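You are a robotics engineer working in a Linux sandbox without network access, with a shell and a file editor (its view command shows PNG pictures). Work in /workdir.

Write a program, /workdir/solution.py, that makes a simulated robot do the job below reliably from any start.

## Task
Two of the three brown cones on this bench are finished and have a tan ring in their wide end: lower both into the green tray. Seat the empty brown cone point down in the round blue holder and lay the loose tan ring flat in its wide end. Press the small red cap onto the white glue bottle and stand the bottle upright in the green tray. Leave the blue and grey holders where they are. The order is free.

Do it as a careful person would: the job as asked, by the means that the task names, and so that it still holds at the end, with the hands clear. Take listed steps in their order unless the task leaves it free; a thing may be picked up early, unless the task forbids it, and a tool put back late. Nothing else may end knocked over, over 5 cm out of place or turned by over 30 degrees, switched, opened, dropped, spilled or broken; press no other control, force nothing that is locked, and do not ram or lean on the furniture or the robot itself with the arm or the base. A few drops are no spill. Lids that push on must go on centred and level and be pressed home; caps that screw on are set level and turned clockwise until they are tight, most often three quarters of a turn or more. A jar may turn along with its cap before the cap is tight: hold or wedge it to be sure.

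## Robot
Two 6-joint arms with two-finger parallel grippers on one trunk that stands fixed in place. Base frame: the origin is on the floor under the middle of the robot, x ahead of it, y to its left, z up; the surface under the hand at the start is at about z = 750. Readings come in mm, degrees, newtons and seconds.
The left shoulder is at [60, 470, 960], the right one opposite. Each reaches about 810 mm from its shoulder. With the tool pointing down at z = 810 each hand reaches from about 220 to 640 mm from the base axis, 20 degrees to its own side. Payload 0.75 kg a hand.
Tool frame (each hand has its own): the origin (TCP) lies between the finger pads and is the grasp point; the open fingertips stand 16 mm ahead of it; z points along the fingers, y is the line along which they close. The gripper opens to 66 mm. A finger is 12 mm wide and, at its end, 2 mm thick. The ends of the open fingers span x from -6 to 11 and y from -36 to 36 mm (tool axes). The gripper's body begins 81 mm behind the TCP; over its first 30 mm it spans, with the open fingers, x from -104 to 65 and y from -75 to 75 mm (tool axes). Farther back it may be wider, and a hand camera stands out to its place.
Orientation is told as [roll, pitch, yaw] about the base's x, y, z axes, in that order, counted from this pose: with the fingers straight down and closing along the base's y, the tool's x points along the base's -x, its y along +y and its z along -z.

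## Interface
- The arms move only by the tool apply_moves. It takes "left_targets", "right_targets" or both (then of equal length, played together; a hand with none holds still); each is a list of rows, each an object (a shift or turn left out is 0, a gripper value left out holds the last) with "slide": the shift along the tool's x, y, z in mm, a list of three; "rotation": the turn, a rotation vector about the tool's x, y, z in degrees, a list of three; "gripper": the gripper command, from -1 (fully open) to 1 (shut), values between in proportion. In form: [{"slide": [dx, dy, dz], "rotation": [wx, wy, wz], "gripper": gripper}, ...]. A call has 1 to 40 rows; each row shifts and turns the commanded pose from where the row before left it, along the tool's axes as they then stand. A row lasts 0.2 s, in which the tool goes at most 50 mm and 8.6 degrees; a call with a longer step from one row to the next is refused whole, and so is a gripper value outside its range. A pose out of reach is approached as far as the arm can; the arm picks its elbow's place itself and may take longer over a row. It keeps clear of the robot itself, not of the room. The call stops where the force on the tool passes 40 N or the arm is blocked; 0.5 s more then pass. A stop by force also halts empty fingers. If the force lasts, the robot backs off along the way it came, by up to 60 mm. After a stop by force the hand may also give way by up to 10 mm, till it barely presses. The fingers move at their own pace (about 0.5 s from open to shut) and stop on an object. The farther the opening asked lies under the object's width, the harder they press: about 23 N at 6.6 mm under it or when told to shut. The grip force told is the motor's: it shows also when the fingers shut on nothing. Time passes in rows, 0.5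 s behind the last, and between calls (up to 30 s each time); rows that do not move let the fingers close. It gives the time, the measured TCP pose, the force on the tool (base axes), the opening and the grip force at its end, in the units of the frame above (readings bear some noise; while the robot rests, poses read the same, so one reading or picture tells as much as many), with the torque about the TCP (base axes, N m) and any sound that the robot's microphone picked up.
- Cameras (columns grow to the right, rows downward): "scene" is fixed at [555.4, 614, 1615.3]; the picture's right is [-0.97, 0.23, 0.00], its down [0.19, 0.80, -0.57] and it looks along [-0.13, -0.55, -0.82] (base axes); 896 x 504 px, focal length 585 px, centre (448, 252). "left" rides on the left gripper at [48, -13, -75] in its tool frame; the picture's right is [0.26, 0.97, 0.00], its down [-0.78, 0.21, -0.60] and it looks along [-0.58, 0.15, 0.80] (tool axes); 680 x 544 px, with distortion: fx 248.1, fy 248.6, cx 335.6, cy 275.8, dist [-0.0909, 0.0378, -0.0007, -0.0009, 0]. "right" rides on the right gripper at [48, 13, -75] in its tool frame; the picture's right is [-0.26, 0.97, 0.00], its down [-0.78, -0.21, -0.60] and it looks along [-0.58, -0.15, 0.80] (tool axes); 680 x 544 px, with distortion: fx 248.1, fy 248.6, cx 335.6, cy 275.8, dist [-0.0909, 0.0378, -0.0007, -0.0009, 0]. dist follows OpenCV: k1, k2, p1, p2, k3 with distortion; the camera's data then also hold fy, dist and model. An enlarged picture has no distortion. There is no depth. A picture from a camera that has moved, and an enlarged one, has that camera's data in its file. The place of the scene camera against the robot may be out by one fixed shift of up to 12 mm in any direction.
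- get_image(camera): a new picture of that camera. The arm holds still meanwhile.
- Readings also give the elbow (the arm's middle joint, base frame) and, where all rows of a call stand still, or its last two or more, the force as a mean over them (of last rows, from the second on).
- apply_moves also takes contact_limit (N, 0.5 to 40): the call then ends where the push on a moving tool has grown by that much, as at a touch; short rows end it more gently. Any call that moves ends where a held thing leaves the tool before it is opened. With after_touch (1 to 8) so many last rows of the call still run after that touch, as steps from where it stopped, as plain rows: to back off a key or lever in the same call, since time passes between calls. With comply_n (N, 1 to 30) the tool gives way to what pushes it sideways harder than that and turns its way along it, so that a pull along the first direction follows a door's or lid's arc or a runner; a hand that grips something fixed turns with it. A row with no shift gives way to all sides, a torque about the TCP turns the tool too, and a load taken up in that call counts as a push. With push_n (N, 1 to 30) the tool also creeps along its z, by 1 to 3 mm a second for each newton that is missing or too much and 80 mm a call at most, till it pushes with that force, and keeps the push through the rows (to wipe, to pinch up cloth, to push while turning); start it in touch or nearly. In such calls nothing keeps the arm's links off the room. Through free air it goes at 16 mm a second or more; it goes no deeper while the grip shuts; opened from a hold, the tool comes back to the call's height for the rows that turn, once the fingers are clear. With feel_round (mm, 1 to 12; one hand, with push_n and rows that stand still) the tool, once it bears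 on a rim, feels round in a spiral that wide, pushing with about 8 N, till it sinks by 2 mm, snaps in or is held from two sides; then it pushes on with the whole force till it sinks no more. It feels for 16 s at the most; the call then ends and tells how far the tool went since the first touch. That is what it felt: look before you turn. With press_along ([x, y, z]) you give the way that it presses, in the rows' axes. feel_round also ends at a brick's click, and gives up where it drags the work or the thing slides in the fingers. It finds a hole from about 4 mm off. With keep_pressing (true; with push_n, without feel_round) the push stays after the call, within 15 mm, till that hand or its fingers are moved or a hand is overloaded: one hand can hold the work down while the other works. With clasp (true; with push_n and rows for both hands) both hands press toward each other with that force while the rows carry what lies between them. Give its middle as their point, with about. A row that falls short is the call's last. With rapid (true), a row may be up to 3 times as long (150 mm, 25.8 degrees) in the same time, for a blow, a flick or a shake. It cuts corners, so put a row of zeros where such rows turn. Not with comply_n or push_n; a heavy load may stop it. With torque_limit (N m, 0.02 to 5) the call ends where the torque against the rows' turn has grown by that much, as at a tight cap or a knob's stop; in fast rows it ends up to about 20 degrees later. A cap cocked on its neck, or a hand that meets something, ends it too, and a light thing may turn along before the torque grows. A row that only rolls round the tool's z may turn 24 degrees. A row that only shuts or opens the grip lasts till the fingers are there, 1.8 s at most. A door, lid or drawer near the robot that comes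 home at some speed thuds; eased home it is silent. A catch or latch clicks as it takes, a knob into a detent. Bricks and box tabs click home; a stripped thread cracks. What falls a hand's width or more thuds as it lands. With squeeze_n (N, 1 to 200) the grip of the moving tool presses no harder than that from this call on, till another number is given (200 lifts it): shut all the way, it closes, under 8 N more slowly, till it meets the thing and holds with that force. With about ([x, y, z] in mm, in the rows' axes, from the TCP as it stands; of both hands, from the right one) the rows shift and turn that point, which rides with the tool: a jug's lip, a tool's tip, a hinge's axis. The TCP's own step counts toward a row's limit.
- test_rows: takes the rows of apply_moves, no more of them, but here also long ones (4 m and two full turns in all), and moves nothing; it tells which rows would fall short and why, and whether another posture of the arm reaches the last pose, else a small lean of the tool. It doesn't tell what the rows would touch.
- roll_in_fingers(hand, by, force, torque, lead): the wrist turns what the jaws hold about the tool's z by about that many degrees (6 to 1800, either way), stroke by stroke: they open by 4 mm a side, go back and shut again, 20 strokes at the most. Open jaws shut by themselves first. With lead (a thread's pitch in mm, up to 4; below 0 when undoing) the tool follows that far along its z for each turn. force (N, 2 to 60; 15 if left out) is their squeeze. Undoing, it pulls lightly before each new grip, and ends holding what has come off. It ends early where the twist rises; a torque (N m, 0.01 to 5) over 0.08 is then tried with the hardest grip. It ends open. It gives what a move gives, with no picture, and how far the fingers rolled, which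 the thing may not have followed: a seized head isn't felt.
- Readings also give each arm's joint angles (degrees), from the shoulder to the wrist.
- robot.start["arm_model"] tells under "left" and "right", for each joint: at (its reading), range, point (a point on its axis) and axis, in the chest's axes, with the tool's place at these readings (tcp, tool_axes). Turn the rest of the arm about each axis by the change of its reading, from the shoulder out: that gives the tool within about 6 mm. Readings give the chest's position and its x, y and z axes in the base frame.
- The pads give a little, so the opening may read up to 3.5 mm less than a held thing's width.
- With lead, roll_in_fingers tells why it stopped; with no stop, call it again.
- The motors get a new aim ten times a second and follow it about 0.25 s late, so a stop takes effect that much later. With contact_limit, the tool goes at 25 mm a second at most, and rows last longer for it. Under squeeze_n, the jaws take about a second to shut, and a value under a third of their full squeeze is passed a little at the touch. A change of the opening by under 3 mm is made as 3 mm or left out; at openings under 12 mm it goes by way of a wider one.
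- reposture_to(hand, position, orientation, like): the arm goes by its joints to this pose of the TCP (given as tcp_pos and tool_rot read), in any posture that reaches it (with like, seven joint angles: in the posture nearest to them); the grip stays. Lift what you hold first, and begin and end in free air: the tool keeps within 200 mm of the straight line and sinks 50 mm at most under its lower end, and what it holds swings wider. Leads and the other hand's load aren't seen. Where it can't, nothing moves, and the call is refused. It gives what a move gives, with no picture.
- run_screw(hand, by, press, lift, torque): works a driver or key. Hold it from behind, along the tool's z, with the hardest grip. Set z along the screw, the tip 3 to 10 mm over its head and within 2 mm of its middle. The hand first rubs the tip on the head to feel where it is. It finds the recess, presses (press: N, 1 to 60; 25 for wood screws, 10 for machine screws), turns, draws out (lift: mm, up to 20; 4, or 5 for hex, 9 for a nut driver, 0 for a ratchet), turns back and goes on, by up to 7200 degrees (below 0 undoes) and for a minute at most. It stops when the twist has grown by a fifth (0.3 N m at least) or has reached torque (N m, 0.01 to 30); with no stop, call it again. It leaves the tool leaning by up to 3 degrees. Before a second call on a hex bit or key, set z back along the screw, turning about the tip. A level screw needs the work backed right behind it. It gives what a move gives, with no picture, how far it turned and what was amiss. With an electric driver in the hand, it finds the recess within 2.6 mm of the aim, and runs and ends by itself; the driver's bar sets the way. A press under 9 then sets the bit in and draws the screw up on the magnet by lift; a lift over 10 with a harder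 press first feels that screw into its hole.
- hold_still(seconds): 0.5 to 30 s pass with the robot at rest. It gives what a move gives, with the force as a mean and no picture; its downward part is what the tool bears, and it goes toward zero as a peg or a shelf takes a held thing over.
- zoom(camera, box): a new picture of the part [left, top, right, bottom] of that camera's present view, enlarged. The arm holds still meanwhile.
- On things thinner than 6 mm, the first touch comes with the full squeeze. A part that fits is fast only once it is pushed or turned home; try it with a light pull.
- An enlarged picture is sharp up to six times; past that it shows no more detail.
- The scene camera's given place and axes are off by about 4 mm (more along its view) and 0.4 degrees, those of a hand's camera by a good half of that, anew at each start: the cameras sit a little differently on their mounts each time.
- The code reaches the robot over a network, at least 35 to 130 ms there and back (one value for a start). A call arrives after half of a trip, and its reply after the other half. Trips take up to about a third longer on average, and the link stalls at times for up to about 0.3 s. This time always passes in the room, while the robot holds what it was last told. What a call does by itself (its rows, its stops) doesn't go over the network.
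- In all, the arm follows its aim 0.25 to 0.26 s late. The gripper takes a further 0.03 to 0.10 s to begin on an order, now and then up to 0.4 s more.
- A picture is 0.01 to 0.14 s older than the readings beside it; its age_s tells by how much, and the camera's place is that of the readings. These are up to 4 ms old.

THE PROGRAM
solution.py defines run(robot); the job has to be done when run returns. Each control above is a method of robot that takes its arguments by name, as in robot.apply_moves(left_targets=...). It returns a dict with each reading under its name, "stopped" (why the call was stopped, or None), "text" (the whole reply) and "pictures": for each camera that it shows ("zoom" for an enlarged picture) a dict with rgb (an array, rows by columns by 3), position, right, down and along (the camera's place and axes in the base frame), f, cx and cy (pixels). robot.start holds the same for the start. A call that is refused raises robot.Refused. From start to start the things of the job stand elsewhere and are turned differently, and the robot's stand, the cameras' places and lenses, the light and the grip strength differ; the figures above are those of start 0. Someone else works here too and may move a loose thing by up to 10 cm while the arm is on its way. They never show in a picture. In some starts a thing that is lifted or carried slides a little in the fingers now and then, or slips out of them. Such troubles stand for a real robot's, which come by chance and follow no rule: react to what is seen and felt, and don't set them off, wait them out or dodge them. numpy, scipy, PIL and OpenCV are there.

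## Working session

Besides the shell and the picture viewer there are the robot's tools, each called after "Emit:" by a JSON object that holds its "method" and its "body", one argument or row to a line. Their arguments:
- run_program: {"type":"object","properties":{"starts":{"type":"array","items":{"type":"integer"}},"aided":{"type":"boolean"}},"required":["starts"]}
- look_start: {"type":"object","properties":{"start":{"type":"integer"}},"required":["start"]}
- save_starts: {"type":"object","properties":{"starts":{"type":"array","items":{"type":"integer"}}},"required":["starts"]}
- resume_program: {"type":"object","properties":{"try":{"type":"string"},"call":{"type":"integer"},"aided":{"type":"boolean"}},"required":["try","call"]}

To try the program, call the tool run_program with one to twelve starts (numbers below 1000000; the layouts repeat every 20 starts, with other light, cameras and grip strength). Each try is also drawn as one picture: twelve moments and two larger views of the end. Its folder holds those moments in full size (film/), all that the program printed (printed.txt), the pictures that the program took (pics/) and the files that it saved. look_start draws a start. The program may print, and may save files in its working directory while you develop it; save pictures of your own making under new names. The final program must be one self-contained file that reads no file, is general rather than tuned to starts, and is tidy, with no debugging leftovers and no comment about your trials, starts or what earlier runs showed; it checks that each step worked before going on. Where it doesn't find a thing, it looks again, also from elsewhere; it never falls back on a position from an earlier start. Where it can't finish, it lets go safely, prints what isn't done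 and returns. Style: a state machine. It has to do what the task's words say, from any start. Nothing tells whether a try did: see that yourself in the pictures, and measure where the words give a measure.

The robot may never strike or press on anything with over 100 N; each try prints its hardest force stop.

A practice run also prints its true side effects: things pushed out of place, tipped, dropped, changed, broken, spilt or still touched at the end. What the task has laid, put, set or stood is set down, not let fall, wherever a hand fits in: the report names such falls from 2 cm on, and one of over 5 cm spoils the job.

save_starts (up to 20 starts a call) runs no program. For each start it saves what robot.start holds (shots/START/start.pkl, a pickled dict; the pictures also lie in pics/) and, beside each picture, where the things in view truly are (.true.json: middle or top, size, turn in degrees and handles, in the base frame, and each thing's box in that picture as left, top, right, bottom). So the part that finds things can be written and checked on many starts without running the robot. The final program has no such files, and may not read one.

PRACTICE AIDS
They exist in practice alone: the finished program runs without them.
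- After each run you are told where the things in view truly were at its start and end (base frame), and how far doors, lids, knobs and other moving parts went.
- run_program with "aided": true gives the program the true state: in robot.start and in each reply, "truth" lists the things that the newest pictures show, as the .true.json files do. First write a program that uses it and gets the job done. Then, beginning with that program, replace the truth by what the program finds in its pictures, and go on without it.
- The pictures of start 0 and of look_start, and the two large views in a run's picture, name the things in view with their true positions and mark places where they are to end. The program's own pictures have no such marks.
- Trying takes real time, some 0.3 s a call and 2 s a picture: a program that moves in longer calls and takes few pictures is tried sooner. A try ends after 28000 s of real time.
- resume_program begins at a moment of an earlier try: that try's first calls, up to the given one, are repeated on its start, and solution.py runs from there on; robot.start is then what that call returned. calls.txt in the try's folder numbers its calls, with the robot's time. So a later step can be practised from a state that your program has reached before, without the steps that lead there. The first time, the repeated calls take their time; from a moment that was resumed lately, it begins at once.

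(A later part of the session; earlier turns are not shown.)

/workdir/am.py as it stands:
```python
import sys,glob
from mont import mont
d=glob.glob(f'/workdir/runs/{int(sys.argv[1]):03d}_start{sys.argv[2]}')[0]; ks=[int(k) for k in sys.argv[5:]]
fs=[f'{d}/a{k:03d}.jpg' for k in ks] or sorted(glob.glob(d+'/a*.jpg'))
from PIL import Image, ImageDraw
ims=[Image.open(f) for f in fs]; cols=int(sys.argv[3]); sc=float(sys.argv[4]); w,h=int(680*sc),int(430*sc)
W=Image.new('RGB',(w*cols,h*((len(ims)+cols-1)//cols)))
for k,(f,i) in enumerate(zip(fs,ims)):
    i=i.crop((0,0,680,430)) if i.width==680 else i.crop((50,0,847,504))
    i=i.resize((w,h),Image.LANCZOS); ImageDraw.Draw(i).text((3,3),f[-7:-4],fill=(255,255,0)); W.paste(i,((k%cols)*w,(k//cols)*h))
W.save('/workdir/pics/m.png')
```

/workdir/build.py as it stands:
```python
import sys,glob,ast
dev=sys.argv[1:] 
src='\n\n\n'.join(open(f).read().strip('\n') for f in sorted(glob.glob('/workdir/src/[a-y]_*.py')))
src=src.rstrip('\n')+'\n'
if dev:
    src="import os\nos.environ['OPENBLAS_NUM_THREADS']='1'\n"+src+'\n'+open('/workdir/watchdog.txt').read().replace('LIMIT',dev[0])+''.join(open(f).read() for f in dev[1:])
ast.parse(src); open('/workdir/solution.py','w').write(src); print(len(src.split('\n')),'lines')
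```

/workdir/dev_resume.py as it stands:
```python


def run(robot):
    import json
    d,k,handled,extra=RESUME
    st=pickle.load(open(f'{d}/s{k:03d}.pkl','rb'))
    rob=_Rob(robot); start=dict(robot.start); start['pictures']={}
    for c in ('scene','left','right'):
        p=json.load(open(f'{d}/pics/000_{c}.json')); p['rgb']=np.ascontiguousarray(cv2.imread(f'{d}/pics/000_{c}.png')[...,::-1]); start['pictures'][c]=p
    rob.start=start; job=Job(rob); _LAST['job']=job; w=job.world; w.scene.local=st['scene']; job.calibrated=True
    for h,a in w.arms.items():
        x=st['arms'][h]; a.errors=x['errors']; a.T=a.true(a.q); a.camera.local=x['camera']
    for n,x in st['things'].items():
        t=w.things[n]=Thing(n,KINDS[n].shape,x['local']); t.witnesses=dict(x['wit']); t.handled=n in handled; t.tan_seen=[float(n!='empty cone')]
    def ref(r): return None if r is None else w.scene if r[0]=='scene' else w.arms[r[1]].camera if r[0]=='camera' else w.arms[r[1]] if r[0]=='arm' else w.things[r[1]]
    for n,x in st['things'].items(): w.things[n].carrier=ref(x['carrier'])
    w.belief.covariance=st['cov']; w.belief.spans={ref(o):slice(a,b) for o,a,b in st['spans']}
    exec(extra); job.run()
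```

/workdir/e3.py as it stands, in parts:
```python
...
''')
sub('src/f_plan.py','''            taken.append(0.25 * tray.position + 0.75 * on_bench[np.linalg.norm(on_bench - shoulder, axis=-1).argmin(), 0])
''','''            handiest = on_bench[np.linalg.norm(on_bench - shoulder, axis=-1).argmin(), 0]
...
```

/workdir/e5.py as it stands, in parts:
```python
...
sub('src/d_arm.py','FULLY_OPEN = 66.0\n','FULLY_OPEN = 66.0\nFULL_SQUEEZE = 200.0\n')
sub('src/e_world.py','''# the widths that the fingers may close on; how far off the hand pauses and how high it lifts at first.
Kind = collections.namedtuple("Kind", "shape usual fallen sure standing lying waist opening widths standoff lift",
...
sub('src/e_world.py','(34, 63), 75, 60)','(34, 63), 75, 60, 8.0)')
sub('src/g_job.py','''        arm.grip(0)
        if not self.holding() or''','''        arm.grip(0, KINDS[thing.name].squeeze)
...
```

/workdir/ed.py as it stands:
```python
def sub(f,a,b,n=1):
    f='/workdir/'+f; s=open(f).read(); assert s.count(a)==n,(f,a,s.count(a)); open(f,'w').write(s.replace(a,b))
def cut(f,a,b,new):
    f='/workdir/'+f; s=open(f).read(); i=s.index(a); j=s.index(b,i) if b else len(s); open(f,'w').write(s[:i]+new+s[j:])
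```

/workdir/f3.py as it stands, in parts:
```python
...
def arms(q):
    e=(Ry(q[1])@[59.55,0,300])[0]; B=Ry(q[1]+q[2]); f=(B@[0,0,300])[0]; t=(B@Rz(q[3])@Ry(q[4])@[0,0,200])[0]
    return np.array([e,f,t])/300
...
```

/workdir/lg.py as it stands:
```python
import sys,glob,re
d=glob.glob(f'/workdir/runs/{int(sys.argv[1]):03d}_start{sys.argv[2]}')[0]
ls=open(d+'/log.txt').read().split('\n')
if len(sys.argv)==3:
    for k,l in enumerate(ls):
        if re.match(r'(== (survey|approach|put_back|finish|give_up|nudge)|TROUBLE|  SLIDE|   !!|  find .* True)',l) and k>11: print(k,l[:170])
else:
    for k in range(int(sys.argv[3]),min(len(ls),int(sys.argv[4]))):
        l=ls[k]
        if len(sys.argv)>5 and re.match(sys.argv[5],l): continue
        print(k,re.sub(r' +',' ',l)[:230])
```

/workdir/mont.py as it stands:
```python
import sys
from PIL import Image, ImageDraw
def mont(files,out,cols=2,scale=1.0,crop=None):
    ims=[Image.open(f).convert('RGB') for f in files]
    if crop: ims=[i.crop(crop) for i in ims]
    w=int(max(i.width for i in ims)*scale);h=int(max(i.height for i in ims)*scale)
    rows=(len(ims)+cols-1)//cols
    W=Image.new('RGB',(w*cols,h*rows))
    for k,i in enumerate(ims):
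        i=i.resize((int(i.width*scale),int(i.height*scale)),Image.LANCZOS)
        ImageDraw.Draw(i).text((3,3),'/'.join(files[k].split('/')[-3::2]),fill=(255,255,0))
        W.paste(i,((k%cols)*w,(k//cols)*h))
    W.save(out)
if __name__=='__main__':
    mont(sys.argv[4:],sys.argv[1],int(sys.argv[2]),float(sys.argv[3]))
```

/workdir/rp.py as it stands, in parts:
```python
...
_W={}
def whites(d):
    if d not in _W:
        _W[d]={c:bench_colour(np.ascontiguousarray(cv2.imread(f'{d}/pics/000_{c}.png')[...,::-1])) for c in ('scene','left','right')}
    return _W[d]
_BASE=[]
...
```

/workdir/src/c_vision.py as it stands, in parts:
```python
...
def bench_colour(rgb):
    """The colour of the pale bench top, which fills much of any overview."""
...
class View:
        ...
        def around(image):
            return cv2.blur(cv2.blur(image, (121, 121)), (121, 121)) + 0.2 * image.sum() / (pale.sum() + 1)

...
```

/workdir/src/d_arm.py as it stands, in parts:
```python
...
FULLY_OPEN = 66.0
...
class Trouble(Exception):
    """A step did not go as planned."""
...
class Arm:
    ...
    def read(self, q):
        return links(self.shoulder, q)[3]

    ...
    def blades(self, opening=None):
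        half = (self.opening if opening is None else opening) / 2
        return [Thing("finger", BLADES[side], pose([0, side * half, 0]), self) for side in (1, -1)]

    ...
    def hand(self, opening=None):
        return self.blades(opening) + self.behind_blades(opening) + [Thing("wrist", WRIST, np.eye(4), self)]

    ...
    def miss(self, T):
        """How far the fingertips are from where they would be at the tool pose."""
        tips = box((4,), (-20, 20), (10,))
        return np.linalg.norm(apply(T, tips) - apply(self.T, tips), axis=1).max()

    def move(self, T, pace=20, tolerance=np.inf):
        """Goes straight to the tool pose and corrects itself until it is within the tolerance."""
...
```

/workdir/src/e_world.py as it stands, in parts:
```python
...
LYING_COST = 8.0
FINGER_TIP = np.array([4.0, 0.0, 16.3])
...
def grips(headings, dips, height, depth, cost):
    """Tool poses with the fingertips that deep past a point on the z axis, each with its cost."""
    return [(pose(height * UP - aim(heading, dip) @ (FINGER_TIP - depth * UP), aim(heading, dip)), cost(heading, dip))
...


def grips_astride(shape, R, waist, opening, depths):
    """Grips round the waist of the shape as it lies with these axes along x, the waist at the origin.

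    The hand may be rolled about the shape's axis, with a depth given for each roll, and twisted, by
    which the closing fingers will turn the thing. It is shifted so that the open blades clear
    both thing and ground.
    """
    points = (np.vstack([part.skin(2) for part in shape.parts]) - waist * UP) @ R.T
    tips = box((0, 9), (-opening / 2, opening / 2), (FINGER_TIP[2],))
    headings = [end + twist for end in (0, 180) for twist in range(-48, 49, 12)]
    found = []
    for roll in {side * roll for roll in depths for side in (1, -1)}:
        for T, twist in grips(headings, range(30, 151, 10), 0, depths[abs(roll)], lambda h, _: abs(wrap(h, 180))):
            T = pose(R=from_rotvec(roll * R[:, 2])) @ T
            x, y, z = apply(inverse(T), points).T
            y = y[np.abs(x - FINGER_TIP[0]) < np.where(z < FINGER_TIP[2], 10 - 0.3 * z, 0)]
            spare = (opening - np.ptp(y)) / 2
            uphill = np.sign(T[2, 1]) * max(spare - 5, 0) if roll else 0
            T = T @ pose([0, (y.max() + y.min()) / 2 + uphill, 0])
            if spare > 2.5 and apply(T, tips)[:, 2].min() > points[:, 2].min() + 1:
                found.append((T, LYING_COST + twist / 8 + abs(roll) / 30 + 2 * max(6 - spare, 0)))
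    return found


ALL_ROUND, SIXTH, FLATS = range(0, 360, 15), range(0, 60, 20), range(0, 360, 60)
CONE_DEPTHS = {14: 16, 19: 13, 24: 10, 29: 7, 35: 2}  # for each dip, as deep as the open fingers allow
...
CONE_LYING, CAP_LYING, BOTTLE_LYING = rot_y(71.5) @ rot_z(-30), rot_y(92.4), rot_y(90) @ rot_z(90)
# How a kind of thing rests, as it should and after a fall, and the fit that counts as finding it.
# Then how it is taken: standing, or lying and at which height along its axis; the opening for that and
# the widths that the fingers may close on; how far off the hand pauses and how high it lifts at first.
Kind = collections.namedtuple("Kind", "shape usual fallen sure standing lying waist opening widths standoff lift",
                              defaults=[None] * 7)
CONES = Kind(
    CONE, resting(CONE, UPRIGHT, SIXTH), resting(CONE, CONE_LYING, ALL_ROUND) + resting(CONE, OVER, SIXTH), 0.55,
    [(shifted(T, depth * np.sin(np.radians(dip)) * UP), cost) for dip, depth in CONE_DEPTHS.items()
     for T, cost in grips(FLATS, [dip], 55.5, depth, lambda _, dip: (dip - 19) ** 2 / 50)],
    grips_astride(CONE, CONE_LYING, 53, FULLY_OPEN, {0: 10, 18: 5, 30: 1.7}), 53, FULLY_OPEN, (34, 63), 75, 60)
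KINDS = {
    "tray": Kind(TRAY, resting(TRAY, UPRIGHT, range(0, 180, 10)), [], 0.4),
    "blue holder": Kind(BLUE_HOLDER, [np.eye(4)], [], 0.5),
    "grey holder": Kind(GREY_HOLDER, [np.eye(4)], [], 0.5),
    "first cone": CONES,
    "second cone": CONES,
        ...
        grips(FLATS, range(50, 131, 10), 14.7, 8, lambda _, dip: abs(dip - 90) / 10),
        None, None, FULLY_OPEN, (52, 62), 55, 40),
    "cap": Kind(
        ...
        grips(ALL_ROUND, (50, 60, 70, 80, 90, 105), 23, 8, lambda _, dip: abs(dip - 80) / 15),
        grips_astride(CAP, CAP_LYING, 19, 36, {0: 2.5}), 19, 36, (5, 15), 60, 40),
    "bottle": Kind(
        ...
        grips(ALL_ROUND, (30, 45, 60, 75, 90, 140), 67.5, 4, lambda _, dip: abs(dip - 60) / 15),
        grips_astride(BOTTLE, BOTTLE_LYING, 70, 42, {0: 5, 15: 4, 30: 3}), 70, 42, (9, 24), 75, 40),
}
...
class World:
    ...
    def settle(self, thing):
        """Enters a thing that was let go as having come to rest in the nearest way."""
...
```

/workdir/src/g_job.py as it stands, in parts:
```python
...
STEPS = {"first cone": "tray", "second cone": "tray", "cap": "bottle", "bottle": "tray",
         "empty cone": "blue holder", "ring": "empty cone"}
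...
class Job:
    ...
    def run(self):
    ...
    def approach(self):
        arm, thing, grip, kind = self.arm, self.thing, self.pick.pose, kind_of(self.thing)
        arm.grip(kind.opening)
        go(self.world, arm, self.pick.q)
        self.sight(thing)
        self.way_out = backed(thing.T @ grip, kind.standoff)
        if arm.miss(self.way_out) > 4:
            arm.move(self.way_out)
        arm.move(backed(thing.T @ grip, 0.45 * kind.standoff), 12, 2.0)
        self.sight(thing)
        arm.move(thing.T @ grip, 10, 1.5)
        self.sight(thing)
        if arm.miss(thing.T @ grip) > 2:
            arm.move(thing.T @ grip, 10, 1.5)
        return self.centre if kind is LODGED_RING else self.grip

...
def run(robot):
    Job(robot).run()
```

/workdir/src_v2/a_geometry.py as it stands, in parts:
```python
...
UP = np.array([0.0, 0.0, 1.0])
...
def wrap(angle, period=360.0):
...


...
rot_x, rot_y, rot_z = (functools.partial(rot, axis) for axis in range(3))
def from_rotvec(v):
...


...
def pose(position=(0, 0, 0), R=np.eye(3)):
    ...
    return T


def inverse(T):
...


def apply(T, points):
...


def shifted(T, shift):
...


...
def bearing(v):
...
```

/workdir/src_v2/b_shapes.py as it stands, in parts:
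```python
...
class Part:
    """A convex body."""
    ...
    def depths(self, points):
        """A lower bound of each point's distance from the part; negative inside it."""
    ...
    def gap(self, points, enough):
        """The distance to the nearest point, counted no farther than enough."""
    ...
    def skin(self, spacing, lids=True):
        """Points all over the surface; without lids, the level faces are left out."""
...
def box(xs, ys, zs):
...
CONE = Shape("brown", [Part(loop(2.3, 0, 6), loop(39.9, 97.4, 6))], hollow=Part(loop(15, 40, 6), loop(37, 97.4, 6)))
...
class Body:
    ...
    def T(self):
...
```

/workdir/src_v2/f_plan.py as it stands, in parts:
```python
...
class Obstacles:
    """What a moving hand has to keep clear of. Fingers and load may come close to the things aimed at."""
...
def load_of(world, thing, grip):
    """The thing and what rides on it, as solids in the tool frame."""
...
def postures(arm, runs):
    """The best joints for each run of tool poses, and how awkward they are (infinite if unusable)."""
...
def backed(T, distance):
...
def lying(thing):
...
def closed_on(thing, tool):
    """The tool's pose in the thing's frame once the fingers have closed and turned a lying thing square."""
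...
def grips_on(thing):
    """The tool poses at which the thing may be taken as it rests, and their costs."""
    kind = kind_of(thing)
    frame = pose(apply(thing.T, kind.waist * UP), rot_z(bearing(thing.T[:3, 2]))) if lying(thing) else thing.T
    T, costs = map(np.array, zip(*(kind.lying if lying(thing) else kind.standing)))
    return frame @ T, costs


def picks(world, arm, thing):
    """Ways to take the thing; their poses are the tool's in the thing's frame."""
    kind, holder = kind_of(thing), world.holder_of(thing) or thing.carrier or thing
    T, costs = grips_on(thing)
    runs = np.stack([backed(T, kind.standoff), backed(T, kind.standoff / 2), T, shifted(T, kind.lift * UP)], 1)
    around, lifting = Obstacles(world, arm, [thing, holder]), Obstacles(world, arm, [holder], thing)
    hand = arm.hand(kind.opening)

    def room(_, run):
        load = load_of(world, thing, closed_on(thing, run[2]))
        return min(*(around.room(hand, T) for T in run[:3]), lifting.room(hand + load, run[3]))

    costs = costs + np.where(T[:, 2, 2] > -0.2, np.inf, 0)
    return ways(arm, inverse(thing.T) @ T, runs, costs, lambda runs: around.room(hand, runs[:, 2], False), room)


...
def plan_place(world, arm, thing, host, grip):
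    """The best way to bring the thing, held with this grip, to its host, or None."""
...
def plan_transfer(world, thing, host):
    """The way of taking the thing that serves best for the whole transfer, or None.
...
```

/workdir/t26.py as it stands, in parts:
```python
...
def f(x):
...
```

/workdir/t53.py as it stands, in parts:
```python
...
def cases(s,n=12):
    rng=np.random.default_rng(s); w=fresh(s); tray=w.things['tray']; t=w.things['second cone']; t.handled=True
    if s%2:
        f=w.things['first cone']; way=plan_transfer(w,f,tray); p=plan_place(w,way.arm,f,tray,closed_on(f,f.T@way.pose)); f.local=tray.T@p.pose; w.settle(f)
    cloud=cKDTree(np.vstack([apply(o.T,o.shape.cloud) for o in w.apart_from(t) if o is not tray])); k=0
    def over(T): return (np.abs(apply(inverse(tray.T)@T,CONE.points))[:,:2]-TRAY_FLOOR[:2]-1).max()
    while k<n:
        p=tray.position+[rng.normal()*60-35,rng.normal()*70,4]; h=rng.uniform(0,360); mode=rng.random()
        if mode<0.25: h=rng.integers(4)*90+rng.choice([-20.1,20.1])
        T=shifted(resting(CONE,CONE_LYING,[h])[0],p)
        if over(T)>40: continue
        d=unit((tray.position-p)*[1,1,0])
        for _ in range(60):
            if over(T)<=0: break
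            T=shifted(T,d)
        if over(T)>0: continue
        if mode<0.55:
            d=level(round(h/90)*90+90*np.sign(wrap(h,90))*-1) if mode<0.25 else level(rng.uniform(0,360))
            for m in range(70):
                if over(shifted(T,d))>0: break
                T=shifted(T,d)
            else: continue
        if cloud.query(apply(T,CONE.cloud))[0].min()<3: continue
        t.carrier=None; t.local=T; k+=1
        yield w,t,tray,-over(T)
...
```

```bash
cd /workdir && python - <<'E'
from ed import *
sub('t53.py',"way=plan_transfer(w,f,tray); p=plan_place(w,way.arm,f,tray,closed_on(f,f.T@way.pose)); f.local=tray.T@p.pose; w.settle(f)","way=plan_transfer(w,f,tray)\n        if way: p=plan_place(w,way.arm,f,tray,closed_on(f,f.T@way.pose)); f.local=tray.T@p.pose; w.settle(f)")
E
timeout 560 python t53.py
```

```text
all 240 <40: 0.59  <100: 0.71  any: 0.77
wall 157 <40: 0.55  <100: 0.71  any: 0.80
free 83 <40: 0.67  <100: 0.70  any: 0.72
near<640 135 <40: 0.76  <100: 0.90  any: 0.97
640-700 67 <40: 0.57  <100: 0.70  any: 0.78
far 38 <40: 0.03  <100: 0.03  any: 0.05
183.93714570999146
```

```bash
cd /workdir && cat > x_shallow.py <<'E'
def astride2(waist,up,twists,dips,extra,opening=66):
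    R=CONE_LYING; spot=waist*R[:,2]+up*np.array([-R[2,2],0,R[0,2]])
    points=np.vstack([p.skin(2) for p in CONE.parts])@R.T-spot
    tips=box((0,9),(-opening/2,opening/2),(FINGER_TIP[2],)); found=[]
    for T,twist in grips([e+t for e in (0,180) for t in twists],dips,0,0,lambda h,_:abs(wrap(h,180))):
        x,y,z=apply(inverse(T),points).T
        y=y[np.abs(x-FINGER_TIP[0])<np.where(z<FINGER_TIP[2],10-0.3*z,0)]
        if len(y)==0: continue
        spare=(opening-np.ptp(y))/2; T=T@pose([0,(y.max()+y.min())/2,0])
        if spare>2.5 and apply(T,tips)[:,2].min()>points[:,2].min()+1:
            found.append((shifted(T,spot-53*R[:,2]),LYING_COST+extra+twist/8+2*max(6-spare,0)))
    return found
MORE=eval(os.environ['MORE']); print(len(MORE),'more')
CONES.lying.extend(MORE)
E
MORE='astride2(82,15,range(-36,37,12),range(20,151,10),10)' timeout 560 python t53.py x_shallow.py; MORE='astride2(28,-5,range(-48,49,12),range(20,151,10),5)' timeout 560 python t53.py x_shallow.py
```

```text
147 more
all 240 <40: 0.82  <100: 0.88  any: 0.88
wall 157 <40: 0.80  <100: 0.87  any: 0.87
free 83 <40: 0.88  <100: 0.89  any: 0.90
near<640 135 <40: 0.98  <100: 1.00  any: 1.00
640-700 67 <40: 0.88  <100: 1.00  any: 1.00
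far 38 <40: 0.18  <100: 0.24  any: 0.26
234.92164039611816
145 more
all 240 <40: 0.60  <100: 0.72  any: 0.79
wall 157 <40: 0.56  <100: 0.73  any: 0.81
free 83 <40: 0.67  <100: 0.72  any: 0.76
near<640 135 <40: 0.78  <100: 0.93  any: 0.99
640-700 67 <40: 0.57  <100: 0.70  any: 0.79
far 38 <40: 0.03  <100: 0.05  any: 0.08
185.83097743988037
```

```bash
cd /workdir && cp -r src src_v3 && python - <<'E'
from ed import *
cut('src/e_world.py','def grips_astride(','ALL_ROUND, SIXTH','''def grips_astride(shape, R, waist, opening, depths, above=0.0):
    """Grips round the shape as it lies with these axes along x, its middle at the origin.

    The fingertips go to the waist, or that far above it, where they hold less well. The hand may be
    rolled about the shape's axis, with a depth given for each roll, and twisted, by which the closing
    fingers will turn the thing. It is shifted so that the open blades clear both thing and ground.
    """
    spot = R @ (waist * UP - shape.centre) + above * np.cross(R[:, 2], (0, 1, 0))
    points = (np.vstack([part.skin(2) for part in shape.parts]) - shape.centre) @ R.T - spot
    tips = box((0, 9), (-opening / 2, opening / 2), (FINGER_TIP[2],))
    headings = [end + twist for end in (0, 180) for twist in range(-48, 49, 12)]
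    found = []
    for roll in {side * roll for roll in depths for side in (1, -1)}:
        for T, twist in grips(headings, range(20, 151, 10), 0, depths[abs(roll)], lambda h, _: abs(wrap(h, 180))):
            T = pose(R=from_rotvec(roll * R[:, 2])) @ T
            x, y, z = apply(inverse(T), points).T
            y = y[np.abs(x - FINGER_TIP[0]) < np.where(z < FINGER_TIP[2], 10 - 0.3 * z, 0)]
            spare = (opening - np.ptp(y)) / 2
            uphill = np.sign(T[2, 1]) * max(spare - 5, 0) if roll else 0
            T = T @ pose([0, (y.max() + y.min()) / 2 + uphill, 0])
            cost = LYING_COST + twist / 8 + abs(roll) / 30 + 2 * max(6 - spare, 0) + above
            if spare > 2.5 and apply(T, tips)[:, 2].min() > points[:, 2].min() + 1:
                found.append((shifted(T, spot), cost))
    return found


''')
sub('src/e_world.py','''# Then how it is taken: standing, or lying and at which height along its axis; the opening for that and
# the widths that the fingers may close on; how far off the hand pauses and how high it lifts at first.
Kind = collections.namedtuple("Kind", "shape usual fallen sure standing lying waist opening widths standoff lift",
                              defaults=[None] * 7)''','''# Then how it is taken, standing or lying; the opening for that and the widths that the fingers may close
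# on; how far off the hand pauses and how high it lifts at first.
Kind = collections.namedtuple("Kind", "shape usual fallen sure standing lying opening widths standoff lift",
                              defaults=[None] * 6)''')
sub('src/e_world.py','''{0: 10, 18: 5, 30: 1.7}), 53, FULLY_OPEN, (34, 63), 75, 60)''','''{0: 10, 18: 5, 30: 1.7})
    + grips_astride(CONE, CONE_LYING, 82, FULLY_OPEN, {0: 0}, 16), FULLY_OPEN, (34, 63), 75, 60)''')
sub('src/e_world.py','None, None, FULLY_OPEN, (52','None, FULLY_OPEN, (52')
sub('src/e_world.py','{0: 2.5}), 19, 36','{0: 2.5}), 36')
sub('src/e_world.py','30: 3}), 70, 42','30: 3}), 42')
sub('src/f_plan.py','pose(apply(thing.T, kind.waist * UP), rot_z(','pose(thing.middle, rot_z(')
E
python - <<'E'
import sys; sys.path.insert(0,'/workdir')
from rp import *
print({k:len(v.lying or []) for k,v in KINDS.items()})
for d,k in (('029_start98',10),('031_start46',None),('030_start94',None)):
    print(d,[l[:150] for l in open(f'/workdir/runs/{d}/log.txt') if l.startswith(('== survey','TROUBLE','== choose'))][:14])
E
cat dev_case.py; sed -n 30,36p runs/029_start98/calls.txt | cut -c1-150
```

```text
{'tray': 0, 'blue holder': 0, 'grey holder': 0, 'first cone': 585, 'second cone': 585, 'empty cone': 585, 'ring': 0, 'cap': 162, 'bottle': 483}
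029_start98 ['== survey None call 0 t None real 0\n', '== choose None call 14 t 39.1 real 57\n', 'TROUBLE stopped: stopped in row 23 (right hand): the held thing left the tool; the commanded pose is now the measured one\n', '== survey first cone call 34 t 83.9 real 119\n', '== choose first cone call 41 t 98.8 real 139\n', '== choose second cone call 66 t 144.2 real 205\n', '== choose cap call 98 t 193.6 real 277\n', '== choose bottle call 117 t 221.1 real 324\n', '== choose empty cone call 141 t 265.9 real 390\n', '== choose ring call 168 t 310.3 real 451\n', '== survey ring call 174 t 325.1 real 467\n', '== choose ring call 176 t 328.2 real 470\n']
031_start46 ['== survey None call 0 t None real 0\n', '== choose None call 10 t 26.5 real 40\n', '== choose first cone call 36 t 75.4 real 114\n', 'TROUBLE stopped: stopped in row 18 (right hand): the held thing left the tool; the commanded pose is now the measured one\n', '== survey second cone call 57 t 115.9 real 165\n', '== choose second cone call 64 t 130.2 real 184\n', '== choose cap call 94 t 178.4 real 256\n', '== choose bottle call 113 t 212.6 real 309\n', '== choose empty cone call 138 t 259.6 real 379\n', '== choose ring call 163 t 310.0 real 462\n', 'TROUBLE the fingers do not hold the second cone\n', '== survey second cone call 177 t 345.1 real 512\n', '== choose second cone call 215 t 413.4 real 597\n', '== survey second cone call 221 t 428.5 real 612\n']
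030_start94 ['== survey None call 0 t None real 0\n', '== choose None call 14 t 36.5 real 70\n', 'TROUBLE stopped: stopped in row 18 (left hand): the held thing left the tool; the commanded pose is now the measured one\n', '== survey first cone call 33 t 74.3 real 149\n', '== choose first cone call 47 t 109.5 real 226\n', '== survey second cone call 75 t 166.2 real 346\n', '== choose second cone call 89 t 205.1 real 431\n', '== survey empty cone call 114 t 254.6 real 527\n', '== choose empty cone call 130 t 296.4 real 609\n', '== choose ring call 158 t 344.9 real 681\n', 'TROUBLE the first cone has moved\n', '== survey first cone call 163 t 360.7 real 699\n', '== choose first cone call 165 t 368.5 real 710\n', 'TROUBLE the first cone has moved\n']

RESUME=('/workdir/runs/025_start72',51,list(KINDS),"w.sounds.append('snap')")
30 75.0 s reposture_to
31 80.6 s apply_moves
32 81.6 s apply_moves
33 83.0 s apply_moves
34 83.9 s apply_moves
35 85.5 s apply_moves
36 86.3 s reposture_to
```

```bash
cd /workdir && python - <<'E'
from ed import *
sub('src/f_plan.py','''    hand = arm.hand(kind.opening)

    def room(_, run):
        load = load_of(world, thing, closed_on(thing, run[2]))
''','''    hand = arm.hand(kind.opening)
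    jaws = Part(*(apply(blade.local, blade.shape.points) for blade in arm.blades(kind.opening)))

    def room(_, run):
        if jaws.gap(apply(inverse(run[2]), around.beside.data), 1.0) < 1.0:
            return -np.inf
        load = load_of(world, thing, closed_on(thing, run[2]))
''')
sub('src/g_job.py','''        if arm.miss(thing.T @ grip) > 2:
            arm.move(thing.T @ grip, 10, 1.5)
''','''        if arm.miss(thing.T @ grip) > 2 and arm.move(thing.T @ grip, 10, 1.5) > 6:
            raise Trouble(f"the fingers do not get round the {thing.name}")
''')
E
cat > dev_case.py <<'E'

RESUME=('/workdir/runs/029_start98',10,['first cone'],"job.fallen.add(CONE); w.things['first cone'].witnesses={}\nfor n in STEPS:\n    if n!='first cone': job.attempts[n]=99")
E
python build.py 2400 dev_log.py dev_case.py dev_resume.py; grep -h " move " runs/02[89]*/log.txt runs/031*/log.txt | awk '{for(i=1;i<=NF;i++) if($i=="miss") print int($(i+1))}' | sort -n | uniq -c
```

```text
2142 lines
    455 0
    694 1
    228 2
     63 3
     15 4
      5 5
      1 6
      2 8
      1 14
```

Emit:
{"method": "resume_program", "body": {
  "try": "029_start98",
  "call": 34
}}

```text
start 98: the program ran to its end; ended at 113 s after 15 calls; force stops 0; side effects: finished cone was dropped, not set down; picture: runs/032_start98/film.png
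truly, at the start (base frame, mm): finished cone middle [374.0, 50.0, 804.0], turned -90.0 degrees; green packing tray middle [589.0, -100.0, 775.0], turned -90.0 degrees; finished cone middle [419.0, -290.0, 804.0], turned -90.0 degrees; brown cone middle [525.0, 157.0, 799.0], turned -128.0 degrees; blue cone holder top [374.0, 50.0, 755.0], turned -90.0 degrees; tan ring middle [416.0, 296.0, 758.0], turned 102.0 degrees; glue bottle middle [378.0, -125.0, 804.0], turned 121.0 degrees; green packing tray top [589.0, -100.0, 754.0], turned -90.0 degrees; cone holder middle [374.0, 50.0, 776.0], turned -90.0 degrees; glue bottle cap middle [400.0, -180.0, 767.0], turned -90.0 degrees; cone holder middle [419.0, -290.0, 776.0], turned -90.0 degrees
truly, at the end (base frame, mm): finished cone middle [667.0, -12.0, 772.0], turned 110.0 degrees; green packing tray middle [590.0, -99.0, 775.0], turned -90.0 degrees; finished cone middle [419.0, -290.0, 804.0], turned -90.0 degrees; brown cone middle [525.0, 157.0, 799.0], turned -128.0 degrees; blue cone holder top [375.0, 51.0, 755.0], turned -90.0 degrees; tan ring middle [416.0, 296.0, 758.0], turned 102.0 degrees; glue bottle middle [378.0, -125.0, 804.0], turned 121.0 degrees; green packing tray top [590.0, -99.0, 754.0], turned -90.0 degrees; glue bottle cap middle [400.0, -180.0, 767.0], turned -90.0 degrees; cone holder middle [419.0, -290.0, 776.0], turned -90.0 degrees; cone holder middle [375.0, 51.0, 776.0], turned -90.0 degrees
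Not done: a finished cone is not in the tray; the cap is not pressed onto the bottle; the bottle does not stand in the tray; the empty cone is not seated in the blue holder; the ring does not lie flat in its cone
```

```bash
cd /workdir && python lg.py 32 98 0 60 | cut -c1-200; python - <<'E'
import sys; sys.path.insert(0,'/workdir')
from rp import *
d='/workdir/runs/032_start98'; k=len(glob.glob(d+'/s*.pkl')); w,v,st=load(d,k); t=w.things['first cone']; tray=w.things['tray']
print(t.middle,bearing(t.T[:3,2]),[np.linalg.norm((t.middle-a.shoulder)[:2]) for a in w.arms.values()], np.abs(apply(inverse(tray.T)@t.T,CONE.points)).max(0))
T,c=grips_on(t)
for a in w.arms.values():
    runs=np.stack([backed(T,75),backed(T,37),T,shifted(T,60*UP)],1); q,aw=postures(a,runs); print(a.side,np.isfinite(aw).sum())
    around=Obstacles(w,a,[t]); jaws = Part(*(apply(blade.local, blade.shape.points) for blade in a.blades(66)))
    for i in np.flatnonzero(np.isfinite(aw))[:40]:
        print('  cost %.1f dip %.0f'%(c[i]+aw[i],np.degrees(np.arcsin(-T[i,2,2]))),'jaws %.1f'%jaws.gap(apply(inverse(T[i]),around.beside.data),10),[round(float(around.room([s],T[i])),1) for s in a.hand(66)])
E
```

```text
0 == survey None call 0 t None real 74
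1  look 1 scene 0.2s tray 1.0 0.94 | blue 1.0 0.99 | grey 0.6 0.95 | ring 1.0 0.88 | cap 1.0 0.98 | bott 1.0 0.77 | empt 1.0 1.00 | seco 0.7 0.97 | firs 1.0 0.00 
2  find first cone True 1.9s 0.90 [668.9 -8.5 771.5] 
3  look 2 scene 0.1s tray 0.6 0.99 | blue 0.6 1.00 | firs 0.6 0.95 | empt 1.0 0.99 
4  find first cone False 0.0s
5  look 3 right 0.1s tray 0.6 1.00 | firs 0.9 0.92 | empt 1.0 1.00 
6  find first cone False 0.0s
7 == choose None call 7 t 98.5 real 91
8 == review None call 7 t 98.5 real 91
9  look 4 right 0.1s tray 0.7 0.99 | firs 1.0 0.89 | empt 0.4 0.99 
10  look 5 left 0.2s tray 0.8 0.88 | blue 1.0 0.95 | ring 0.2 0.97 | firs 0.5 0.96 | empt 1.0 1.00 | seco 0.2 1.00 
11 == survey None call 13 t 109.3 real 103
12  look 6 scene 0.1s tray 1.0 0.93 | blue 1.0 0.99 | grey 0.6 0.95 | ring 1.0 0.88 | cap 1.0 0.98 | bott 1.0 0.77 | firs 0.6 0.98 | empt 1.0 1.00 | seco 0.7 0.97 
13 == choose None call 15 t 112.4 real 107
14 == finish None call 15 t 112.4 real 107
15 [ WARN:0@0.604] global loadsave.cpp:275 findDecoder imread_('/workdir/runs/032_start98/pics/000_scene.png'): can't open/read file: check file path/integrity
Traceback (most recent call last):
  File "<stdin>", line 3, in <module>
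  File "/workdir/rp.py", line 18, in load
    w.scene=Body(st['scene']); w.white=whites(d)
                                       ~~~~~~^^^
  File "/workdir/rp.py", line 9, in whites
    _W[d]={c:bench_colour(np.ascontiguousarray(cv2.imread(f'{d}/pics/000_{c}.png')[...,::-1])) for c in ('scene','left','right')}
                                               ~~~~~~~~~~~~~~~~~~~~~~~~~~~~~~~~~~~^^^^^^^^^^
TypeError: 'NoneType' object is not subscriptable
```

```bash
cd /workdir && python - <<'E'
from ed import *
sub('rp.py',"    if d not in _W:\n        _W[d]={c:bench_colour(np.ascontiguousarray(cv2.imread(f'{d}/pics","    if d not in _W:\n        e=[x for x in sorted(glob.glob('/workdir/runs/*_'+d.split('_')[-1])) if os.path.exists(x+'/pics/000_scene.png')][0]\n        _W[d]={c:bench_colour(np.ascontiguousarray(cv2.imread(f'{e}/pics")
E
cat > t54.py <<'E'
from rp import *
d=glob.glob(f'/workdir/runs/{int(sys.argv[1]):03d}_start{sys.argv[2]}')[0]; k=int(sys.argv[3]); w,v,st=load(d,k); t=w.things[sys.argv[4]]; tray=w.things['tray']
print(t.middle,bearing(t.T[:3,2]),[np.linalg.norm((t.middle-a.shoulder)[:2]) for a in w.arms.values()], np.abs(apply(inverse(tray.T)@t.T,CONE.points)).max(0))
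T,c=grips_on(t)
for a in w.arms.values():
    runs=np.stack([backed(T,75),backed(T,37),T,shifted(T,60*UP)],1); q,aw=postures(a,runs); print(a.side,np.isfinite(aw).sum())
    around=Obstacles(w,a,[t]); jaws = Part(*(apply(blade.local, blade.shape.points) for blade in a.blades(66)))
    rows=[(jaws.gap(apply(inverse(T[i]),around.beside.data),10),i) for i in np.flatnonzero(np.isfinite(aw))]
    for g,i in sorted(rows)[::-1][:8]:
        print('  %d cost %.1f dip %.0f head %.0f'%(i,c[i]+aw[i],np.degrees(np.arcsin(-T[i,2,2])),bearing(T[i,:3,2])),'jaws %.1f'%g,[round(float(around.room([s],T[i])),1) for s in a.hand(66)])
E
python t54.py 32 98 6 'first cone'; python am.py 32 98 2 0.8 3 4
```

```text
[668.89  -9.   771.6 ] -9.286986483205352 [np.float64(774.6693609515386), np.float64(763.9173602746067)] [119.23 136.61  69.75]
left 0
right 0
```

View /workdir/pics/m.png

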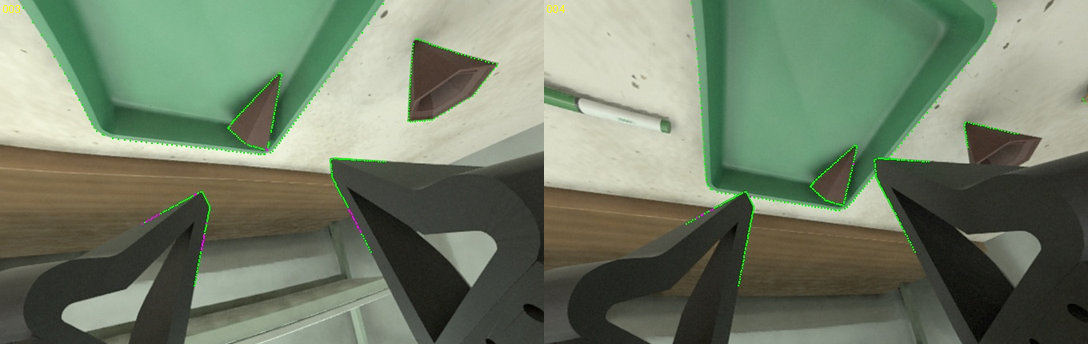

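```bash
cd /workdir && awk 'NR>1' runs/031_start46/log.txt | grep -n -A3 "== survey second cone call 57" | cut -c1-100; cat > dev_case.py <<'E'

RESUME=('/workdir/runs/031_start46',17,['first cone','second cone'],"job.fallen.add(CONE); job.laid.append(w.things['first cone'].middle); w.things['second cone'].witnesses={}\nfor n in STEPS:\n    if n!='second cone': job.attempts[n]=99")
E
python build.py 2400 dev_log.py dev_case.py dev_resume.py
```

```text
82:== survey second cone call 57 t 115.9 real 165
83- look 15 scene 0.2s tray 1.0 0.99 | blue 1.0 1.00 | grey 0.9 0.92 | ring 1.0 0.83 | cap 1.0 0.98 
84-  find second cone True 2.5s 0.90 [549.7  34.9 771.4] 
85- look 16 scene 0.1s tray 0.8 1.00 | blue 1.0 1.00 | seco 0.6 0.94 | firs 1.0 0.96 | empt 1.0 0.98
2142 lines
```

```bash
cd /workdir && sed -i "s/031_start46',17/031_start46',15/" dev_case.py && python build.py 2400 dev_log.py dev_case.py dev_resume.py
```

```text
2142 lines
```

Emit:
{"method": "resume_program", "body": {
  "try": "031_start46",
  "call": 57
}}

```text
start 46: the program ran to its end; ended at 283 s after 86 calls; force stops 0; side effects: none; picture: runs/033_start46/film.png
truly, at the start (base frame, mm): finished cone middle [405.0, 82.0, 804.0], turned -90.0 degrees; green packing tray middle [620.0, -53.0, 775.0], turned 93.0 degrees; finished cone middle [450.0, -258.0, 804.0], turned -90.0 degrees; brown cone middle [623.0, 177.0, 799.0], turned -112.0 degrees; blue cone holder top [405.0, 82.0, 755.0], turned -90.0 degrees; tan ring middle [422.0, 302.0, 758.0], turned 133.0 degrees; glue bottle middle [384.0, -118.0, 804.0], turned -94.0 degrees; green packing tray top [620.0, -53.0, 754.0], turned 93.0 degrees; cone holder middle [405.0, 82.0, 776.0], turned -90.0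 degrees; glue bottle cap middle [400.0, -180.0, 767.0], turned -90.0 degrees; cone holder middle [450.0, -258.0, 776.0], turned -90.0 degrees
truly, at the end (base frame, mm): finished cone middle [616.0, 8.0, 772.0], turned -163.0 degrees; green packing tray middle [612.0, -11.0, 775.0], turned 85.0 degrees; finished cone middle [529.0, -48.0, 772.0], turned -155.0 degrees; brown cone middle [623.0, 177.0, 799.0], turned -112.0 degrees; blue cone holder top [405.0, 82.0, 755.0], turned -90.0 degrees; tan ring middle [422.0, 302.0, 758.0], turned 133.0 degrees; glue bottle middle [384.0, -118.0, 804.0], turned -94.0 degrees; green packing tray top [612.0, -11.0, 754.0], turned 85.0 degrees; glue bottle cap middle [400.0, -180.0, 767.0], turned -90.0 degrees; cone holder middle [405.0, 82.0, 776.0], turned -90.0 degrees; cone holder middle [450.0, -258.0, 776.0], turned -90.0 degrees
grip: the fingers have missed the second cone
grip: the fingers have missed the second cone
grip: the fingers have missed the second cone
Not done: the cap is not pressed onto the bottle; the bottle does not stand in the tray; the empty cone is not seated in the blue holder; the ring does not lie flat in its cone
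```

```bash
cd /workdir && python lg.py 33 46 0 70 '\s+(errors|find)' | cut -c1-170
```

```text
0 == survey None call 0 t None real 121
1  look 1 scene 0.2s tray 1.0 0.99 | blue 1.0 1.00 | grey 0.9 0.94 | ring 1.0 0.83 | cap 1.0 0.98 | bott 1.0 0.77 | empt 1.0 0.97 | seco 1.0 0.01 | firs 1.0 0.95 
3  look 2 scene 0.1s tray 0.8 1.00 | blue 1.0 1.00 | seco 0.6 0.94 | firs 1.0 0.96 | empt 1.0 0.98 
5  look 3 left 0.2s tray 0.9 0.83 | grey 0.9 0.74 | cap 0.9 1.00 | bott 1.0 0.66 | seco 0.5 0.82 | firs 1.0 0.99 | empt 1.0 1.00 
7 == choose None call 8 t 131.3 real 139
8  way second cone right 40.2 [ 41. 44. 68. 26. 37. -54.]
9 == approach second cone call 8 t 131.3 real 140
10  grip 66.0 -> 66.0 0.1
11  look 4 right 0.2s tray 0.3 0.96 | blue 0.8 0.98 | seco 1.0 0.75 | firs 1.0 0.66 | empt 1.0 0.69 
13  move [515.7 -1.1 838.1] calls 13..14 miss 0.6 [ 0.1 -0.4 -0.1 -0.1 -0.4 0.1] F [13.3 11.4 -1.4]
14  look 5 right 0.1s tray 0.2 0.98 | blue 0.3 0.98 | seco 1.0 0.78 | firs 0.8 0.66 | empt 0.9 0.73 
16  move [523.4 19.3 812.4] calls 16..16 miss 1.2 [-0.5 -0.7 -0.7 -0.2 0.1 0.3] F [-13.5 -12.2 -0.6]
17  look 6 right 0.1s tray 0.1 0.96 | seco 0.9 0.67 | firs 0.5 0.55 | empt 0.8 0.92 
19 == grip second cone call 17 t 148.2 real 158
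20  grip 0 -> 17.1 33.5
21 TROUBLE the fingers have missed the second cone
22 == recover second cone call 18 t 149.7 real 159
23  grip 66.0 -> 66.0 0.1
24  move [506.4 -25.9 869.7] calls 20..20 miss 0.7 [-0.4 -0.5 -0. -0. 0. 0.1] F [ 2.8 2.7 -0.8]
25 == survey second cone call 20 t 154.0 real 164
28  look 7 scene 1.2s tray 1.0 0.11 | blue 1.0 1.00 | grey 0.9 0.94 | ring 1.0 0.83 | cap 1.0 0.99 | bott 1.0 0.80 | seco 0.6 0.03 | firs 0.9 0.97 | empt 1.0 0.88 MOVED [
32  look 8 scene 0.1s tray 0.9 0.99 | blue 1.0 1.00 | bott 0.3 0.71 | seco 0.6 1.00 | firs 1.0 0.97 | empt 0.7 0.97 
36  look 9 right 0.1s tray 0.8 0.99 | ring 0.5 0.69 | seco 1.0 0.89 | firs 1.0 0.94 | empt 0.3 0.96 
41 == choose second cone call 25 t 166.2 real 180
42  way second cone right 39.5 [ 48. 44. 67. 8. 30. -25.]
43 == approach second cone call 25 t 166.2 real 180
44  grip 66.0 -> 66.0 0.1
45  look 10 right 0.1s tray 0.4 0.94 | blue 0.5 0.96 | ring 0.6 0.60 | seco 1.0 0.92 | firs 1.0 0.61 | empt 1.0 0.62 
47  move [503.4 29.2 838. ] calls 29..29 miss 0.9 [ 0.5 0. 0.7 -0.1 -0.1 0.2] F [ 5.5 6.9 -1.1]
48  look 11 right 0.1s tray 0.2 0.99 | blue 0.3 0.92 | seco 1.0 0.97 | firs 0.8 0.65 | empt 0.9 0.73 
50  move [515. 47.4 812.1] calls 31..31 miss 0.8 [ 0.6 -0.5 0.1 -0.2 0. -0.2] F [ 3.3 1.9 -1.4]
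51  look 12 right 0.1s tray 0.1 1.00 | blue 0.2 0.90 | seco 0.9 0.95 | firs 0.4 0.52 | empt 0.8 0.83 
53 == grip second cone call 32 t 175.9 real 192
54  grip 0 -> 15.1 33.0
55 TROUBLE the fingers have missed the second cone
56 == recover second cone call 33 t 177.6 real 194
57  grip 66.0 -> 66.0 0.0
58  move [489.2 6.8 869.6] calls 35..35 miss 0.6 [ 0.5 -0.2 0. -0.1 -0.3 0. ] F [ 9.5 8.6 -0.2]
59 == survey second cone call 35 t 182.0 real 199
62  look 13 scene 1.1s tray 1.0 0.12 | blue 0.9 1.00 | grey 1.0 0.95 | ring 1.0 0.82 | cap 1.0 0.98 | bott 1.0 0.80 | seco 0.6 0.00 | firs 1.0 0.97 | empt 1.0 0.86 MOVED 
66  look 14 scene 0.1s tray 0.9 0.99 | blue 0.9 0.99 | bott 0.2 0.79 | seco 0.6 0.99 | firs 1.0 0.97 | empt 0.9 0.93 
```

```bash
cd /workdir && python lg.py 33 46 70 200 '\s+(errors|find|look|move)' | cut -c1-170;  python am.py 33 46 2 0.8 6 9 12 14
```

```text
75 == choose second cone call 40 t 194.1 real 214
76  way second cone left 44.1 [-44. 33. 83. 17. 40. -34.]
77 == approach second cone call 40 t 194.1 real 215
78  grip 66.0 -> 66.0 0.1
88 == grip second cone call 50 t 212.7 real 236
89  grip 0 -> 15.7 32.5
90 TROUBLE the fingers have missed the second cone
91 == recover second cone call 51 t 214.3 real 238
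92  grip 66.0 -> 66.0 0.1
94 == survey second cone call 53 t 219.0 real 242
103 == choose second cone call 58 t 228.2 real 253
104  way second cone right 41.9 [47. 45. 67. -7. 29. -2.]
105 == approach second cone call 58 t 228.2 real 254
106  grip 66.0 -> 66.0 0.0
115 == grip second cone call 67 t 244.9 real 270
116  grip 0 -> 50.0 33.1
118 == carry second cone call 69 t 249.6 real 275
121  way second cone right 5.1 [ 33. 43. 67. 36. 52. -80.]
122 == lower second cone call 71 t 255.1 real 283
130 == release second cone call 76 t 261.8 real 292
131  grip 66.0 -> 65.6 0.0
132 == check second cone call 77 t 263.0 real 295
136 == choose second cone call 79 t 266.0 real 299
137 == review second cone call 79 t 266.0 real 299
142 == survey second cone call 84 t 279.1 real 312
144 == choose second cone call 86 t 282.5 real 315
145 == finish second cone call 86 t 282.5 real 315
146 
```

View /workdir/pics/m.png

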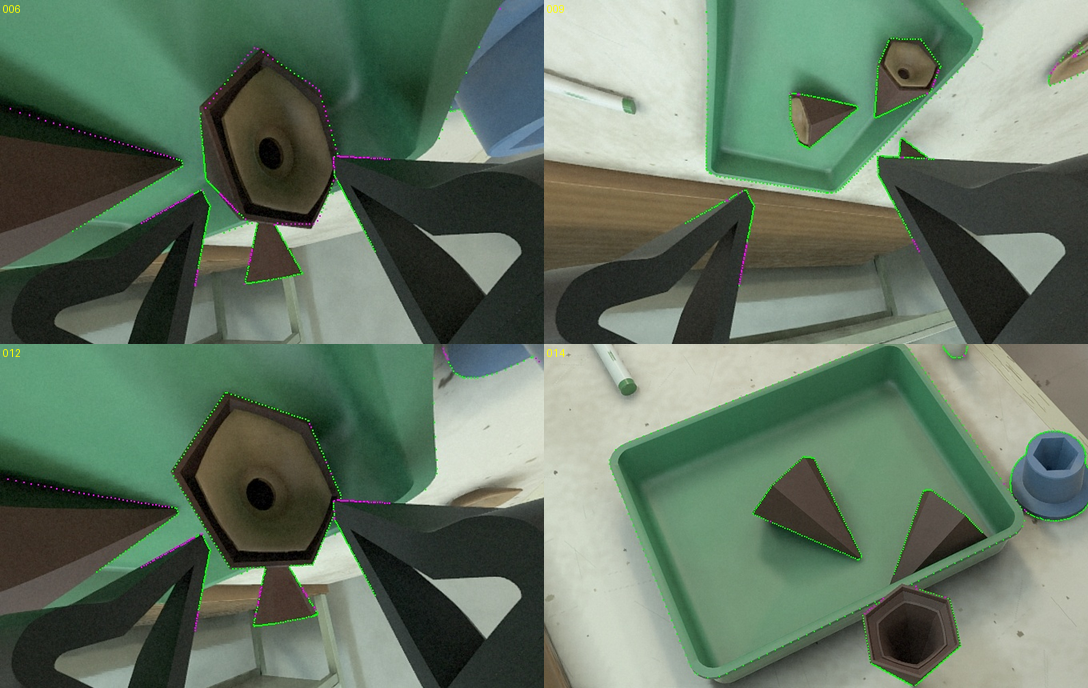

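```bash
cd /workdir && grep -n "find.*True" runs/033_start46/log.txt | cut -c1-120; python - <<'E'
import sys; sys.path.insert(0,'/workdir')
from rp import *
d='/workdir/runs/033_start46'
ls=open(d+'/log.txt').read().split('\n')
for i,l in enumerate(ls):
    if l.startswith('== grip'):
        k=int([x for x in ls[:i] if x.startswith(' look')][-1].split()[1]); w,v,st=load(d,k); t=w.things['second cone']; a=v.camera.carrier; tray=w.things['tray']
        g=inverse(t.T)@a.T; tips=apply(inverse(tray.T)@a.T,box((4,),(-33,33),(16.3,)))
        print(k,'axis',bearing(t.T[:3,2]).round(),'tool',bearing(a.T[:3,2]).round(),'dip',np.degrees(np.arcsin(-a.T[2,2])).round(),'y.z',a.T[2,1].round(2),'tip in cone',apply(g,FINGER_TIP),'tips in tray',tips.round().tolist(),'tray turn',bearing(tray.T[:3,0]).round())
E
```

```text
3:  find second cone True 1.8s 0.90 [549.7  35.  771.4] 
28:  find first cone True 0.6s 0.90 [605.3  -5.1 771.3] 
30:  find tray True 0.2s 0.90 [605.7 -34.7 774.8] 
32:  find second cone True 1.8s 0.90 [547.3  60.8 771.4] 
62:  find first cone True 0.5s 0.90 [606.9   1.1 771.3] 
64:  find tray True 0.2s 0.90 [603.  -18.1 774.8] 
66:  find second cone True 1.8s 0.90 [550.8  83.9 771.4] 
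96:  find second cone True 0.5s 0.90 [574.3  42.3 771.4] 
6 axis -158.0 tool 70.0 dip 50.0 y.z 0.0 tip in cone [-13.17  -6.65  82.5 ] tips in tray [[75.0, 52.0, 46.0], [100.0, 113.0, 46.0]] tray turn 92.0
12 axis -158.0 tool 57.0 dip 50.0 y.z -0.0 tip in cone [-12.09  -9.61  83.92] tips in tray [[69.0, 59.0, 47.0], [104.0, 114.0, 47.0]] tray turn 90.0
18 axis -165.0 tool -22.0 dip 60.0 y.z -0.0 tip in cone [-15.57  -4.    84.45] tips in tray [[51.0, 96.0, 47.0], [115.0, 78.0, 47.0]] tray turn 85.0
24 axis -135.0 tool 45.0 dip 50.0 y.z 0.0 tip in cone [-14.47  -8.09  81.36] tips in tray [[16.0, 26.0, 47.0], [59.0, 76.0, 47.0]] tray turn 85.0
```

```bash
cd /workdir && python - <<'E'
from ed import *
sub('src/e_world.py','def grips_astride(shape, R, waist, opening, depths, above=0.0):','def grips_astride(shape, R, waist, opening, depths, most_twist=48, above=0.0):')
sub('src/e_world.py','range(-48, 49, 12)]','range(-most_twist, most_twist + 1, 12)]')
sub('src/e_world.py','{0: 0}, 16)','{0: 0}, 12, 16)')
sub('src/f_plan.py','''        if jaws.gap(apply(inverse(run[2]), around.beside.data), 1.0) < 1.0:
            return -np.inf
        load = load_of(world, thing, closed_on(thing, run[2]))
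''','''        load = load_of(world, thing, closed_on(thing, run[2]))
        if jaws.gap(apply(inverse(run[2]), around.beside.data), 1.0) < 1.0 or lifting.room(load, run[2]) < 0:
            return -np.inf
''')
E
timeout 560 python t53.py; python - <<'E'
import numpy as np
R=np.load('/workdir/cov.npy'); m=(R[:,5]>=100)&(R[:,6]<700)
np.set_printoptions(precision=0,suppress=True,linewidth=200); print([tuple(int(min(x,999)) for x in r) for r in R[m]])
E
```

```text
all 240 <40: 0.71  <100: 0.80  any: 0.80
wall 157 <40: 0.66  <100: 0.77  any: 0.78
free 83 <40: 0.82  <100: 0.86  any: 0.86
near<640 135 <40: 0.89  <100: 0.95  any: 0.95
640-700 67 <40: 0.72  <100: 0.88  any: 0.88
far 38 <40: 0.08  <100: 0.13  any: 0.16
161.45005249977112
[(3, 0, 56, -83, 139, 999, 666), (5, 0, -28, -92, 20, 999, 609), (5, 0, -115, 14, -72, 999, 597), (5, 0, -116, -12, -69, 999, 579), (6, 0, -80, 85, -159, 999, 649), (6, 0, 35, -89, 21, 999, 679), (6, 0, -112, -56, -69, 999, 574), (6, 0, -120, 13, 69, 999, 615), (8, 0, 58, -93, 20, 999, 692), (10, 0, 25, 92, -20, 999, 647), (14, 0, 26, -92, 20, 999, 665), (14, 0, -49, 93, -20, 999, 584), (14, 11, 30, -43, -77, 999, 699), (17, 0, -79, 92, -159, 999, 562), (18, 32, 30, 35, -94, 999, 691)]
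```

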